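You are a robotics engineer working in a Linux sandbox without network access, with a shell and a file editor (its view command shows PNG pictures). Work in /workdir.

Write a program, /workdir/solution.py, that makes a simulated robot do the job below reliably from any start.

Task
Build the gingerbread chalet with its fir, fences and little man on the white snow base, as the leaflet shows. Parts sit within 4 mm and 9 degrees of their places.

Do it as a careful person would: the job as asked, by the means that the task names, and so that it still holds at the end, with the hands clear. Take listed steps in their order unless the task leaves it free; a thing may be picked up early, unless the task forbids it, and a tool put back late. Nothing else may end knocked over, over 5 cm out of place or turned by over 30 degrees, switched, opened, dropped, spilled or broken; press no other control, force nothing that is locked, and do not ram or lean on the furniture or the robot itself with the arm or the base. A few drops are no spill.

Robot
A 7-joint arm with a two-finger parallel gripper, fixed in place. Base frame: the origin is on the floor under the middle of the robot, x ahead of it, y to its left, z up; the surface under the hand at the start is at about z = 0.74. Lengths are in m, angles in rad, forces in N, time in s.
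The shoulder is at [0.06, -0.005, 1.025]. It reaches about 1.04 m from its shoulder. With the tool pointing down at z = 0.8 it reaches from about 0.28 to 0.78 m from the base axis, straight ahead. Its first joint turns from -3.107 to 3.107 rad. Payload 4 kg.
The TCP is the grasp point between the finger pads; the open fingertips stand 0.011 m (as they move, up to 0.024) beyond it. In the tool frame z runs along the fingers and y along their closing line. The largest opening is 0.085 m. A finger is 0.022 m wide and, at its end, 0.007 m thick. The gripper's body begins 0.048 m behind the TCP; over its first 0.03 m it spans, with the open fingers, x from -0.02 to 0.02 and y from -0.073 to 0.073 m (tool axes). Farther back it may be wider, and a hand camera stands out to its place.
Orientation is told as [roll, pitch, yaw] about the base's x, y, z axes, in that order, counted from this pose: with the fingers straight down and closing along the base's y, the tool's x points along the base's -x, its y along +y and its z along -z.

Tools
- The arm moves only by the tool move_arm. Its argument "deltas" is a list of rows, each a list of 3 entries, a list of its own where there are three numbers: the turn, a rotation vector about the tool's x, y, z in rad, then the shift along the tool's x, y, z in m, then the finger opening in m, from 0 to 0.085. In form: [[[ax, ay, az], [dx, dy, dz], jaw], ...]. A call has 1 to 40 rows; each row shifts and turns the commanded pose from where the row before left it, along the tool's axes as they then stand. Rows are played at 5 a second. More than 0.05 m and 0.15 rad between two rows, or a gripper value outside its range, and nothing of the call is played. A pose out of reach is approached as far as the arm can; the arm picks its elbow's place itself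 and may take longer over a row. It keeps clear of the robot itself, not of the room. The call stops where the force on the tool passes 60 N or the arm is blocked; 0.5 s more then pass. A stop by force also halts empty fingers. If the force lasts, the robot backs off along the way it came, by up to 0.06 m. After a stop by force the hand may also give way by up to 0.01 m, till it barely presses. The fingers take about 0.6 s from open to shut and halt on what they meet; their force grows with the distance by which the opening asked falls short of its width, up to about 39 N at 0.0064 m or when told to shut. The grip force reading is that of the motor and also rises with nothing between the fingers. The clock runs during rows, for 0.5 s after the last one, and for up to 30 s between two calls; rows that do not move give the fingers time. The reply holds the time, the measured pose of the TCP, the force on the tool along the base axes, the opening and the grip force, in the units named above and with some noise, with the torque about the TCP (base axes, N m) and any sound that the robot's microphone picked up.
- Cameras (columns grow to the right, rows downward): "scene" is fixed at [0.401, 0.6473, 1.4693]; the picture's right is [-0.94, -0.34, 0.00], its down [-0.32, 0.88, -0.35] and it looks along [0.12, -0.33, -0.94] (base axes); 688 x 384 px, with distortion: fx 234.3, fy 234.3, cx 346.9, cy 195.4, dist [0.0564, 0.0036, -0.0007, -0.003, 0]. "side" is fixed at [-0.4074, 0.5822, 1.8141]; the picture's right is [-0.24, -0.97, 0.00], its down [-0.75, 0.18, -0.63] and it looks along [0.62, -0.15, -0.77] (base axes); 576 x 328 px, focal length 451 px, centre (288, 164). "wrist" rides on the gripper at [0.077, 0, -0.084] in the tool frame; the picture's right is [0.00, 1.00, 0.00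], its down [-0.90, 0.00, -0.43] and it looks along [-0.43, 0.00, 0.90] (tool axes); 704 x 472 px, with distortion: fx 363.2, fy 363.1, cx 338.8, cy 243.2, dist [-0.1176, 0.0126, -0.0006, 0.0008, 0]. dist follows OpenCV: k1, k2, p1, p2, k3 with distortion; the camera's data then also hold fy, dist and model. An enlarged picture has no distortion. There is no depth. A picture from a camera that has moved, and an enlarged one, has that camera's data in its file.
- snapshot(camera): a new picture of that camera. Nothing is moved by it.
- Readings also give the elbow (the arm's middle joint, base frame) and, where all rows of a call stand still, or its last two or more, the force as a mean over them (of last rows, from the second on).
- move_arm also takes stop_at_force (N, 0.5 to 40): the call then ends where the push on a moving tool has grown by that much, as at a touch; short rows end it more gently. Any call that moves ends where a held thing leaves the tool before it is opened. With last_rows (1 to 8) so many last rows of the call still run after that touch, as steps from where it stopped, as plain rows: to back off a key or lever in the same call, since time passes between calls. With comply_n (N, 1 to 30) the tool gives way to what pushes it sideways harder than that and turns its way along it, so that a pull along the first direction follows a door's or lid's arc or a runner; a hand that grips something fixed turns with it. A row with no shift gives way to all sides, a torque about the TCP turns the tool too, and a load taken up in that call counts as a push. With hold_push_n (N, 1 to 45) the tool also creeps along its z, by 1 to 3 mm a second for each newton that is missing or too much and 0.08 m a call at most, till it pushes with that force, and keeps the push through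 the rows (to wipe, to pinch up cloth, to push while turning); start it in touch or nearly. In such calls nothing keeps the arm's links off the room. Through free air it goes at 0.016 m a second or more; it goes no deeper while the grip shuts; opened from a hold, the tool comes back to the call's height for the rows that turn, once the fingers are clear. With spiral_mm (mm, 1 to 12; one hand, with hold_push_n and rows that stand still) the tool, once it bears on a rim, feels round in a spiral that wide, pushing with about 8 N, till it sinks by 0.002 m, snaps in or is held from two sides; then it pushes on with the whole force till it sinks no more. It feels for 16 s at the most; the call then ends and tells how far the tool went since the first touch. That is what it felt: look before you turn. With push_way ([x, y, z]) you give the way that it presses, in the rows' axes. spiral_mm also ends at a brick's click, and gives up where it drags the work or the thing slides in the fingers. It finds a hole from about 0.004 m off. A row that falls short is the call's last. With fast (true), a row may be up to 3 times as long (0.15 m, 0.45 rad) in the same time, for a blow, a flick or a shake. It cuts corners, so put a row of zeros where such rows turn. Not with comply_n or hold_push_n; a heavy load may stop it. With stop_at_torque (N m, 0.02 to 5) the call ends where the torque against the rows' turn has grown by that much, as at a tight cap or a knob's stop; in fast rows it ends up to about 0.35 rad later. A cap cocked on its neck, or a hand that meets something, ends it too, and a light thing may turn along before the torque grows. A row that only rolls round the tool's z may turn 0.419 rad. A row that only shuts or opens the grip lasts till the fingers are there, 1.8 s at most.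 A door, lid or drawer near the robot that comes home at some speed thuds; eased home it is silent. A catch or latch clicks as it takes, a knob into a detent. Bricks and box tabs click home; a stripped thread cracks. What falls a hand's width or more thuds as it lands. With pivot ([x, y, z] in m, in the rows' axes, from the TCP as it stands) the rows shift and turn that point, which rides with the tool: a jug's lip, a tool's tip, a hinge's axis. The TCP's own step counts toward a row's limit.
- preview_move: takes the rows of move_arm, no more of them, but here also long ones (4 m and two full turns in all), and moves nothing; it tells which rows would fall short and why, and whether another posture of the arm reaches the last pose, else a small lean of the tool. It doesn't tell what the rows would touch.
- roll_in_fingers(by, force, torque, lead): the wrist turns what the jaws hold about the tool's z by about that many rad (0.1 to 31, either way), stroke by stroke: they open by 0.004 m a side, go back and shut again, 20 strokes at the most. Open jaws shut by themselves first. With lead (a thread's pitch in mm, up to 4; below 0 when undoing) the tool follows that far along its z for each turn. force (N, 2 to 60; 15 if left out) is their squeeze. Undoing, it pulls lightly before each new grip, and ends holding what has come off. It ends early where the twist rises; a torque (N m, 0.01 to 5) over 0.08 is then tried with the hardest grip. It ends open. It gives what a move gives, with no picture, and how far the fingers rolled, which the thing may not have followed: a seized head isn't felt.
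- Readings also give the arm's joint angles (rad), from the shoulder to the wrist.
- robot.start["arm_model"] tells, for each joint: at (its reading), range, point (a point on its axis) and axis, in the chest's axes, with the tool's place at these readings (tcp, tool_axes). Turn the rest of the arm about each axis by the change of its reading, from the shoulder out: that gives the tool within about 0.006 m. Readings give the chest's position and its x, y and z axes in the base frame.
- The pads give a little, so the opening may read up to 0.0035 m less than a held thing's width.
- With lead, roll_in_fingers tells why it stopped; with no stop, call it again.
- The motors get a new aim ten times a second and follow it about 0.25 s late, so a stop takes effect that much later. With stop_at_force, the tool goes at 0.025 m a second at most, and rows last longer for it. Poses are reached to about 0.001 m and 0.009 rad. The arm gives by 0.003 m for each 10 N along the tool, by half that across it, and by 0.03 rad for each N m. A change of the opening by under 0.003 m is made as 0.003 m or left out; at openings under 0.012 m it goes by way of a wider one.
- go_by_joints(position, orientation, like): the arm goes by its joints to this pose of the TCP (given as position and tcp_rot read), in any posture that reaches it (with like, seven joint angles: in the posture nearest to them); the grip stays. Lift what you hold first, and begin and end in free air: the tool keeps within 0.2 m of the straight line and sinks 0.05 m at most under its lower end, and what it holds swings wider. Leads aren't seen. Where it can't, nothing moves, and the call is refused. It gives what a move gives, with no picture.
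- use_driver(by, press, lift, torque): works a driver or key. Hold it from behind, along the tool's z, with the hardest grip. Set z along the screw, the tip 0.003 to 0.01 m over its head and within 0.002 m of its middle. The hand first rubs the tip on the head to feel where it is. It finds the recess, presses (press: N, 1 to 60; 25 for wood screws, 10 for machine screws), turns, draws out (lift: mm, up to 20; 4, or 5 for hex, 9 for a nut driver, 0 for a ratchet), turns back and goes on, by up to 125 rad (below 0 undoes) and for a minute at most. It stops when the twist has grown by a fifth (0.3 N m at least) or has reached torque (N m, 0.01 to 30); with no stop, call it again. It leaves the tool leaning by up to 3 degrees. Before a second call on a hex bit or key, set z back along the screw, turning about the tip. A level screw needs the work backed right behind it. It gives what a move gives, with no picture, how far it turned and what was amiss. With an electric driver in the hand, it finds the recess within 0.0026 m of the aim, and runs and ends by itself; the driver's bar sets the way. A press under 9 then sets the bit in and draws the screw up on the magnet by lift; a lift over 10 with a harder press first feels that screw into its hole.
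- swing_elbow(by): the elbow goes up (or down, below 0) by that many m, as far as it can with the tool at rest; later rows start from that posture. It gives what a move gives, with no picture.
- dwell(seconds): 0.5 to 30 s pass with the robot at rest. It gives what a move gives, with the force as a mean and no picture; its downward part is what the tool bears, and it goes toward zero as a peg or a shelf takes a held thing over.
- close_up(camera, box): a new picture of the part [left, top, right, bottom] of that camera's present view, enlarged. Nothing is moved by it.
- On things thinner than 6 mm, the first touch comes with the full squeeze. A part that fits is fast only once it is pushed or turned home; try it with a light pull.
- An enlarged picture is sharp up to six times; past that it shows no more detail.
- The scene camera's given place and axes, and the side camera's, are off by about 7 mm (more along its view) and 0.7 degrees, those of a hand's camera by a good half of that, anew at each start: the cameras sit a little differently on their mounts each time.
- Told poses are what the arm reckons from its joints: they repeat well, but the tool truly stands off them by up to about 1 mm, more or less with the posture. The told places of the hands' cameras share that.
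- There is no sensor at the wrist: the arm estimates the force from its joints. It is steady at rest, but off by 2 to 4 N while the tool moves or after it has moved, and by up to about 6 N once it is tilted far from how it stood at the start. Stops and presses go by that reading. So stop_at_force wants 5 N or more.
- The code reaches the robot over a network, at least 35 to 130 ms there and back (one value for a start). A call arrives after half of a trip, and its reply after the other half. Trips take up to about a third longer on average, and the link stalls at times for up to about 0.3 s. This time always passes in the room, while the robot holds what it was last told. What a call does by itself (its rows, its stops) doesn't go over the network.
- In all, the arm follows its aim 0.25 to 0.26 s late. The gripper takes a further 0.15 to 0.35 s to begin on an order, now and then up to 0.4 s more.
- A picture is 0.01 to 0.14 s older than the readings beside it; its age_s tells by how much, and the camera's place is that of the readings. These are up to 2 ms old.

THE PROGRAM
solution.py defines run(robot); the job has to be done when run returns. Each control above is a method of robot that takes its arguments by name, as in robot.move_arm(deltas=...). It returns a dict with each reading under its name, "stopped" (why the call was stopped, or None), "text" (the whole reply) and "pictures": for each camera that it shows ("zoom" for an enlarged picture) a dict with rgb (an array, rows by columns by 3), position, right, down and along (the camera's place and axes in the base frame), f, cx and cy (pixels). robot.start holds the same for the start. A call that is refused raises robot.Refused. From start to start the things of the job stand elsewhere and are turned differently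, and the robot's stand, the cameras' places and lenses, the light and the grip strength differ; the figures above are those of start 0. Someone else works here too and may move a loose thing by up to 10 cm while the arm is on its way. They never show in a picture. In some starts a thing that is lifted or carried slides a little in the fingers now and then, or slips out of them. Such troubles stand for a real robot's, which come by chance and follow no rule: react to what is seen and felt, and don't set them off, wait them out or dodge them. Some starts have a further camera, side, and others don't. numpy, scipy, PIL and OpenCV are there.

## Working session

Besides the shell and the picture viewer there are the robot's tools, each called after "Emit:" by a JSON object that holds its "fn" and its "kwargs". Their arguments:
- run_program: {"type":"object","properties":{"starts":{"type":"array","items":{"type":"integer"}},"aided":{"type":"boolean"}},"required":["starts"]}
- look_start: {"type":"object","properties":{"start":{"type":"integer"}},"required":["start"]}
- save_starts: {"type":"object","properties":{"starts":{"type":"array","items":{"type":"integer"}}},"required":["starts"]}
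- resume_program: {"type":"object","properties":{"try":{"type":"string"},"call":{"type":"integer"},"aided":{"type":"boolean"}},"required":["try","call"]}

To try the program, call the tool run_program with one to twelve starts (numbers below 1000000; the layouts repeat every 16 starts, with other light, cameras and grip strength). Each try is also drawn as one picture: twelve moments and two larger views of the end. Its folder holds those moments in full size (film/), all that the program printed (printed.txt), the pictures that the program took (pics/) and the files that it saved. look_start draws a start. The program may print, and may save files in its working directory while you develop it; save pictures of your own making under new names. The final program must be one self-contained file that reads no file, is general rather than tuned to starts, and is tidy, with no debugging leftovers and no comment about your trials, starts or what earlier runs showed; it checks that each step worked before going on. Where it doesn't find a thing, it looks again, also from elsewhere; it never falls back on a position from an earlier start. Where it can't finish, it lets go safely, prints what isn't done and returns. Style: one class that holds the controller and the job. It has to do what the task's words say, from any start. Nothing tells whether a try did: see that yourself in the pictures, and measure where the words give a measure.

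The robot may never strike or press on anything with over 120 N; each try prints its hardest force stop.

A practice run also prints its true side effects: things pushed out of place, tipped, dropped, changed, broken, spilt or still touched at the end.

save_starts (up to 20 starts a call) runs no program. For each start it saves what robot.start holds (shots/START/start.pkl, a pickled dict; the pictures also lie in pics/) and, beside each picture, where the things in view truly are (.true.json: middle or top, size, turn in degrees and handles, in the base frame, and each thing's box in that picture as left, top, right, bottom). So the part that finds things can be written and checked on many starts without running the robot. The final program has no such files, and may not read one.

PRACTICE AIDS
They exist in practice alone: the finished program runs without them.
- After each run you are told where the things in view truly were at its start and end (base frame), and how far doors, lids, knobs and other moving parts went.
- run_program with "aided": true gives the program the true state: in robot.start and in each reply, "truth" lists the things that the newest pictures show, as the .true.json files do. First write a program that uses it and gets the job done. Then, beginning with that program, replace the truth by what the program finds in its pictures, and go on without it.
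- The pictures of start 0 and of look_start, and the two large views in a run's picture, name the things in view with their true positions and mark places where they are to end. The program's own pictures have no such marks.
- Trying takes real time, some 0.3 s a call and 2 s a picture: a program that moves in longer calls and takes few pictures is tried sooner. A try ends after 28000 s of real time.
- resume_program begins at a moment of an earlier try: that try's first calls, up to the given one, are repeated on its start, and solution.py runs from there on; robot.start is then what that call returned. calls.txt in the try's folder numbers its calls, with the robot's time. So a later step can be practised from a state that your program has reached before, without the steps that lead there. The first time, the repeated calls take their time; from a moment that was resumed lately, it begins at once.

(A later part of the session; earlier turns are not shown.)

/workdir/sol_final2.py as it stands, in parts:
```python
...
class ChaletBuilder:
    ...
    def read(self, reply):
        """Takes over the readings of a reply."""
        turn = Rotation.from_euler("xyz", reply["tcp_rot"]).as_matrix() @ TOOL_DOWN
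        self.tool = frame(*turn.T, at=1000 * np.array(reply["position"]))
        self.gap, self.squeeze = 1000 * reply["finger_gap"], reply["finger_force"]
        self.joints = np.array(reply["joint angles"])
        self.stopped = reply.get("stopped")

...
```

```bash
cd /workdir && cmp solution.py runs/063_start113/solution.py && echo "solution.py is the file that ran" ; cat > t51.py <<'EOF'
# true end positions as reported by run_program (mm, deg): base; gable, wall, roof, fence, gable, wall, roof, fence, candy, door, lower fir, upper fir, man
import numpy as np
D={102:"407 449 -45|435 520 819 -45|435 464 795 -135|429 470 847 45|302 455 786 -45|379 463 819 -45|379 521 795 -135|385 514 847 -135|369 387 786 -45|407 492 880 0|368 454 793 -45|486 419 804 -45|487 418 813 45|426 359 801 -45",
103:"499 -216 -87|569 -182 819 -87|529 -225 795 3|527 -153 847 -177|426 -141 786 -87|488 -186 819 -87|526 -145 795 3|531 -215 847 3|430 -236 786 -87|529 -184 880 0|475 -186 793 -87|538 -292 804 -87|538 -292 813 3|453 -295 801 -88",
104:"442 343 -45|470 414 819 135|470 358 795 -135|464 363 847 45|337 349 786 -45|413 357 819 135|413 414 795 -135|420 408 847 -135|405 281 786 -45|442 386 880 0|405 347 793 -45|522 313 804 -45|522 313 813 45|461 252 801 -45",
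105:"592 358 -43|563 372 819 137|620 374 795 -133|568 423 847 -133|487 360 786 -43|618 431 819 137|561 428 795 -133|614 381 847 47|558 294 786 -42|591 401 880 0|555 361 793 -43|673 331 804 -42|673 330 813 48|616 269 801 -43",
106:"412 464 61|336 472 819 -119|391 487 795 152|387 480 847 151|436 362 786 61|406 433 819 -119|351 417 795 151|356 425 847 -29|482 447 786 61|371 453 880 0|418 426 793 62|418 550 804 62|418 550 813 -28|493 509 801 62",
107:"471 306 -44|497 377 819 136|498 320 795 -133|447 370 847 -134|366 309 786 -43|442 319 819 136|441 375 795 -134|493 327 847 46|435 243 786 -44|470 349 880 0|433 310 793 -43|551 278 804 -44|552 277 813 46|493 215 801 -44",
108:"535 270 43|520 243 819 -137|522 299 795 133|516 293 847 133|526 166 786 43|465 302 819 -137|463 244 795 133|469 252 847 -47|596 231 786 43|493 272 880 0|529 233 793 43|568 349 804 43|568 350 813 -47|627 287 801 43",
109:"497 328 -148|560 285 819 -148|505 298 795 -58|565 335 847 122|526 429 786 -148|518 353 819 -148|572 340 795 -58|512 303 847 -58|445 379 786 -149|539 319 880 0|511 364 793 -148|449 258 804 32|449 258 813 122|404 330 801 -148",
110:"496 -139 -89|565 -107 819 92|527 -147 795 -178|525 -76 847 -179|424 -63 786 -89|485 -108 819 91|524 -67 795 -178|527 -139 847 1|426 -158 786 -89|526 -107 880 0|472 -109 793 -88|533 -216 804 -89|532 -216 813 2|448 -217 801 -88",
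111:"442 484 -45|413 499 819 -45|470 499 795 -135|419 549 847 -135|337 490 786 -45|470 555 819 -45|414 555 795 -135|464 505 847 45|405 422 786 -45|442 528 880 0|404 489 793 -45|522 453 804 -45|522 454 813 45|461 394 801 -45",
112:"442 343 -45|471 414 819 -45|471 358 795 -135|464 363 847 45|337 349 786 -45|414 356 819 -45|414 414 795 -135|420 407 848 -135|405 281 786 -45|442 385 880 0|404 348 793 -45|522 312 804 -45|521 313 813 45|462 253 801 -45",
113:"582 332 -44|610 404 819 135|611 347 795 -134|560 397 847 -135|478 337 786 -44|553 346 819 135|554 403 795 -134|605 354 847 45|546 270 786 -44|582 375 880 0|544 337 793 -44|662 303 804 -44|662 303 813 46|602 242 801 -45"}
K="gable wall roof fence gable wall roof fence candy door lower upper man".split()
P=dict(gable=[(-30,70,819.5,0),(-30,-10,819.5,0)],wall=[(-70,30,795,90),(10,30,795,90)],roof=[(-61.1,30,847.5,90),(1.1,30,847.5,90)],fence=[(-78,-70,786.5,0),(18,-70,786.5,0)],candy=[(-30,30,880.5,None)],door=[(-30,-23.5,793,0)],lower=[(78,35,804,0)],upper=[(78,35,813,90)],man=[(78,-50,801.4,0)])
for s,t in D.items():
    rows=[np.array(r.split(),float) for r in t.split('|')]; bx,by,h=rows[0]; a=np.radians(h); R=np.array([[np.cos(a),np.sin(a)],[-np.sin(a),np.cos(a)]]); worst=[];used=set()
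    for k,r in zip(K,rows[1:]):
        p=np.r_[R@(r[:2]-(bx,by)),r[2]]; d,q=min((np.linalg.norm(p-q[:3]),q) for q in P[k]); used.add((k,q))
        worst.append((d,0 if q[3] is None else abs((r[3]-h-q[3]+90)%180-90),k))
    print(s,'places filled',len(used),'worst %.1f mm (%s)'%(max(worst)[0],max(worst)[2]),'worst turn %.0f deg'%max(w[1] for w in worst))
EOF
python3 t51.py; ls runs/063_start106/film | tail -5; grep -ci "thud" runs/063_start1*/calls.txt runs/063_start1*/printed.txt | grep -v ":0"; python3 - <<'EOF'
import cv2,numpy as np,glob
ims=[]
for s in range(102,114):
    f=sorted(glob.glob(f'/workdir/runs/063_start{s}/film/*'))
    im=cv2.imread(f'/workdir/runs/063_start{s}/film.png'); t=im[600:1000,660:1260].copy(); t=cv2.resize(t,(420,280),interpolation=cv2.INTER_AREA)
    cv2.putText(t,str(s),(5,20),0,.7,(255,255,255),2); ims.append(t)
cv2.imwrite('/workdir/v/end063.png',np.vstack([np.hstack(ims[i:i+3]) for i in range(0,12,3)]))
print(f)
EOF
```

```text
solution.py is the file that ran
102 places filled 13 worst 1.3 mm (fence) worst turn 0 deg
103 places filled 13 worst 2.1 mm (roof) worst turn 1 deg
104 places filled 13 worst 1.0 mm (door) worst turn 0 deg
105 places filled 13 worst 2.0 mm (roof) worst turn 1 deg
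106 places filled 13 worst 1.5 mm (upper) worst turn 1 deg
107 places filled 13 worst 1.3 mm (wall) worst turn 1 deg
108 places filled 13 worst 2.0 mm (roof) worst turn 0 deg
109 places filled 13 worst 1.3 mm (fence) worst turn 1 deg
110 places filled 13 worst 1.7 mm (wall) worst turn 1 deg
111 places filled 13 worst 1.7 mm (candy) worst turn 0 deg
112 places filled 13 worst 1.3 mm (gable) worst turn 0 deg
113 places filled 13 worst 1.9 mm (roof) worst turn 1 deg
07_637s.png
08_800s.png
09_935s.png
10_1149s.png
11_1281s.png
['/workdir/runs/063_start113/film/00_0s.png', '/workdir/runs/063_start113/film/01_45s.png', '/workdir/runs/063_start113/film/02_85s.png', '/workdir/runs/063_start113/film/03_135s.png', '/workdir/runs/063_start113/film/04_189s.png', '/workdir/runs/063_start113/film/05_269s.png', '/workdir/runs/063_start113/film/06_374s.png', '/workdir/runs/063_start113/film/07_513s.png', '/workdir/runs/063_start113/film/08_670s.png', '/workdir/runs/063_start113/film/09_826s.png', '/workdir/runs/063_start113/film/10_968s.png', '/workdir/runs/063_start113/film/11_1074s.png']
```

View /workdir/v/end063.png

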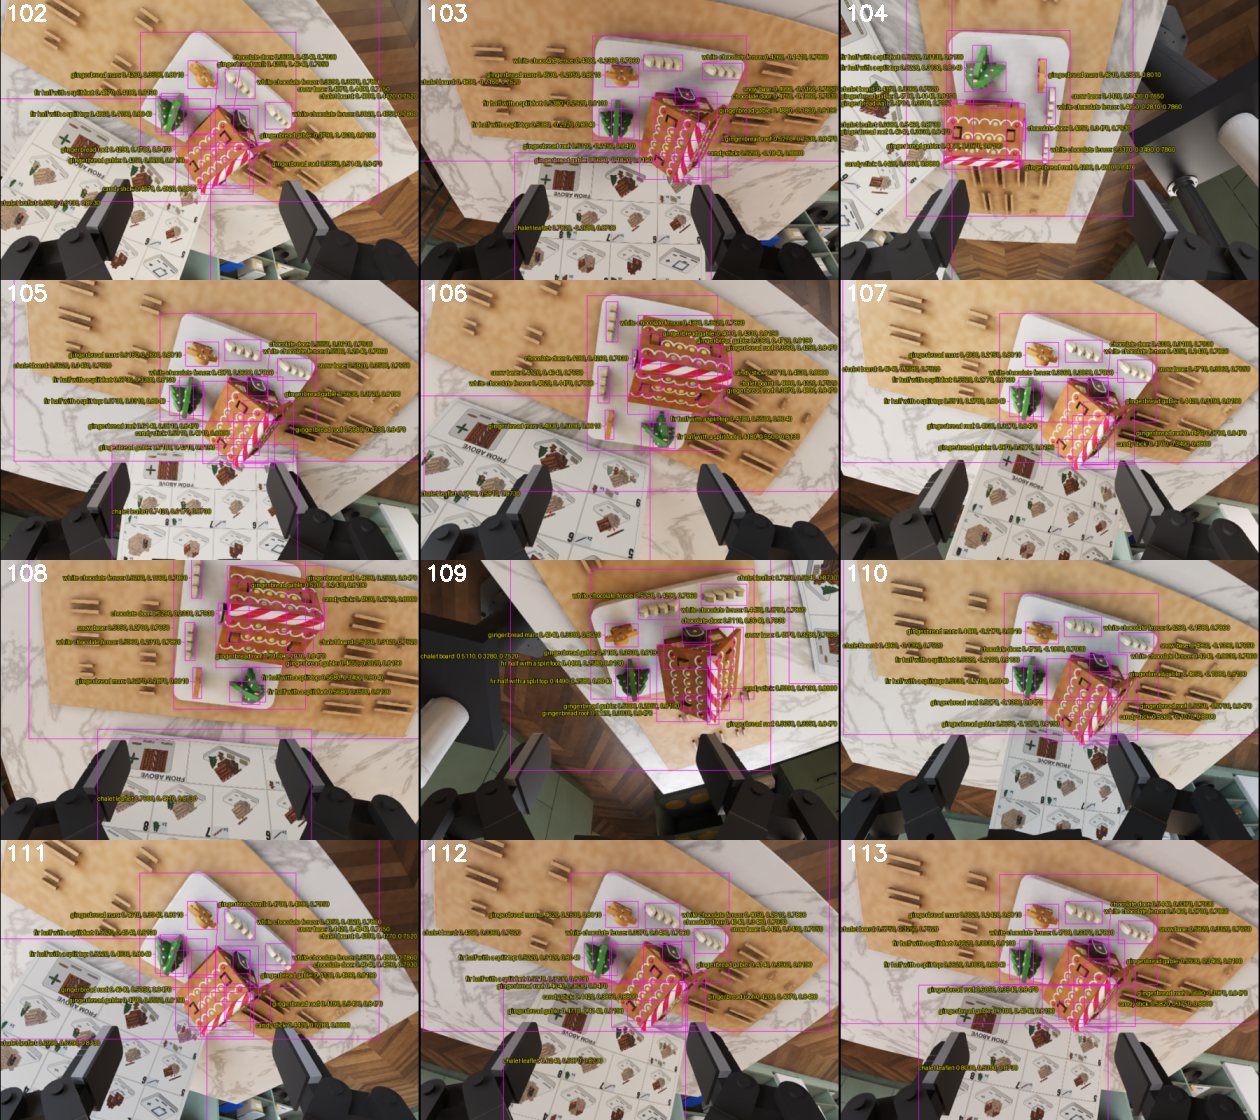

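```bash
cd /workdir && for s in $(seq 102 113); do o=$((s-16)); p=$(ls -d runs/0[45]*_start$o | tail -1); echo "$s calls $(wc -l < runs/063_start$s/calls.txt) looks $(grep -c close_up runs/063_start$s/calls.txt) | same layout $p calls $(wc -l < $p/calls.txt) looks $(grep -c close_up $p/calls.txt)"; done; cat runs/063_start106/printed.txt; ls runs/063_start106/pics | wc -l
```

```text
102 calls 638 looks 114 | same layout runs/048_start86 calls 742 looks 113
103 calls 734 looks 115 | same layout runs/054_start87 calls 617 looks 114
104 calls 630 looks 116 | same layout runs/054_start88 calls 697 looks 113
105 calls 711 looks 121 | same layout runs/054_start89 calls 705 looks 120
106 calls 895 looks 122 | same layout runs/055_start90 calls 807 looks 122
107 calls 764 looks 113 | same layout runs/055_start91 calls 682 looks 119
108 calls 676 looks 117 | same layout runs/055_start92 calls 621 looks 115
109 calls 667 looks 115 | same layout runs/055_start93 calls 622 looks 113
110 calls 656 looks 118 | same layout runs/055_start94 calls 652 looks 114
111 calls 752 looks 122 | same layout runs/055_start95 calls 783 looks 122
112 calls 661 looks 115 | same layout runs/055_start96 calls 660 looks 116
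113 calls 708 looks 120 | same layout runs/055_start97 calls 654 looks 121
The chalet is built.
250
```

```bash
cd /workdir && cmp solution.py sol_final2.py && python3 -c "import ast;t=ast.parse(open('solution.py').read());print([n.name for n in t.body if isinstance(n,ast.ClassDef)])"; grep -nE "open\(|pickle|imwrite|imread|truth|np\.load|/workdir|TODO|debug" solution.py; grep -n "print(" solution.py; tail -3 solution.py
```

```text
['ChaletBuilder']
1517:            print("Nothing is built: the snow base on its board was not found.")
1527:        print("Not in place: " + ", ".join(self.missing()) if self.missing() else "The chalet is built.")

def run(robot):
    ChaletBuilder(robot).build()
```

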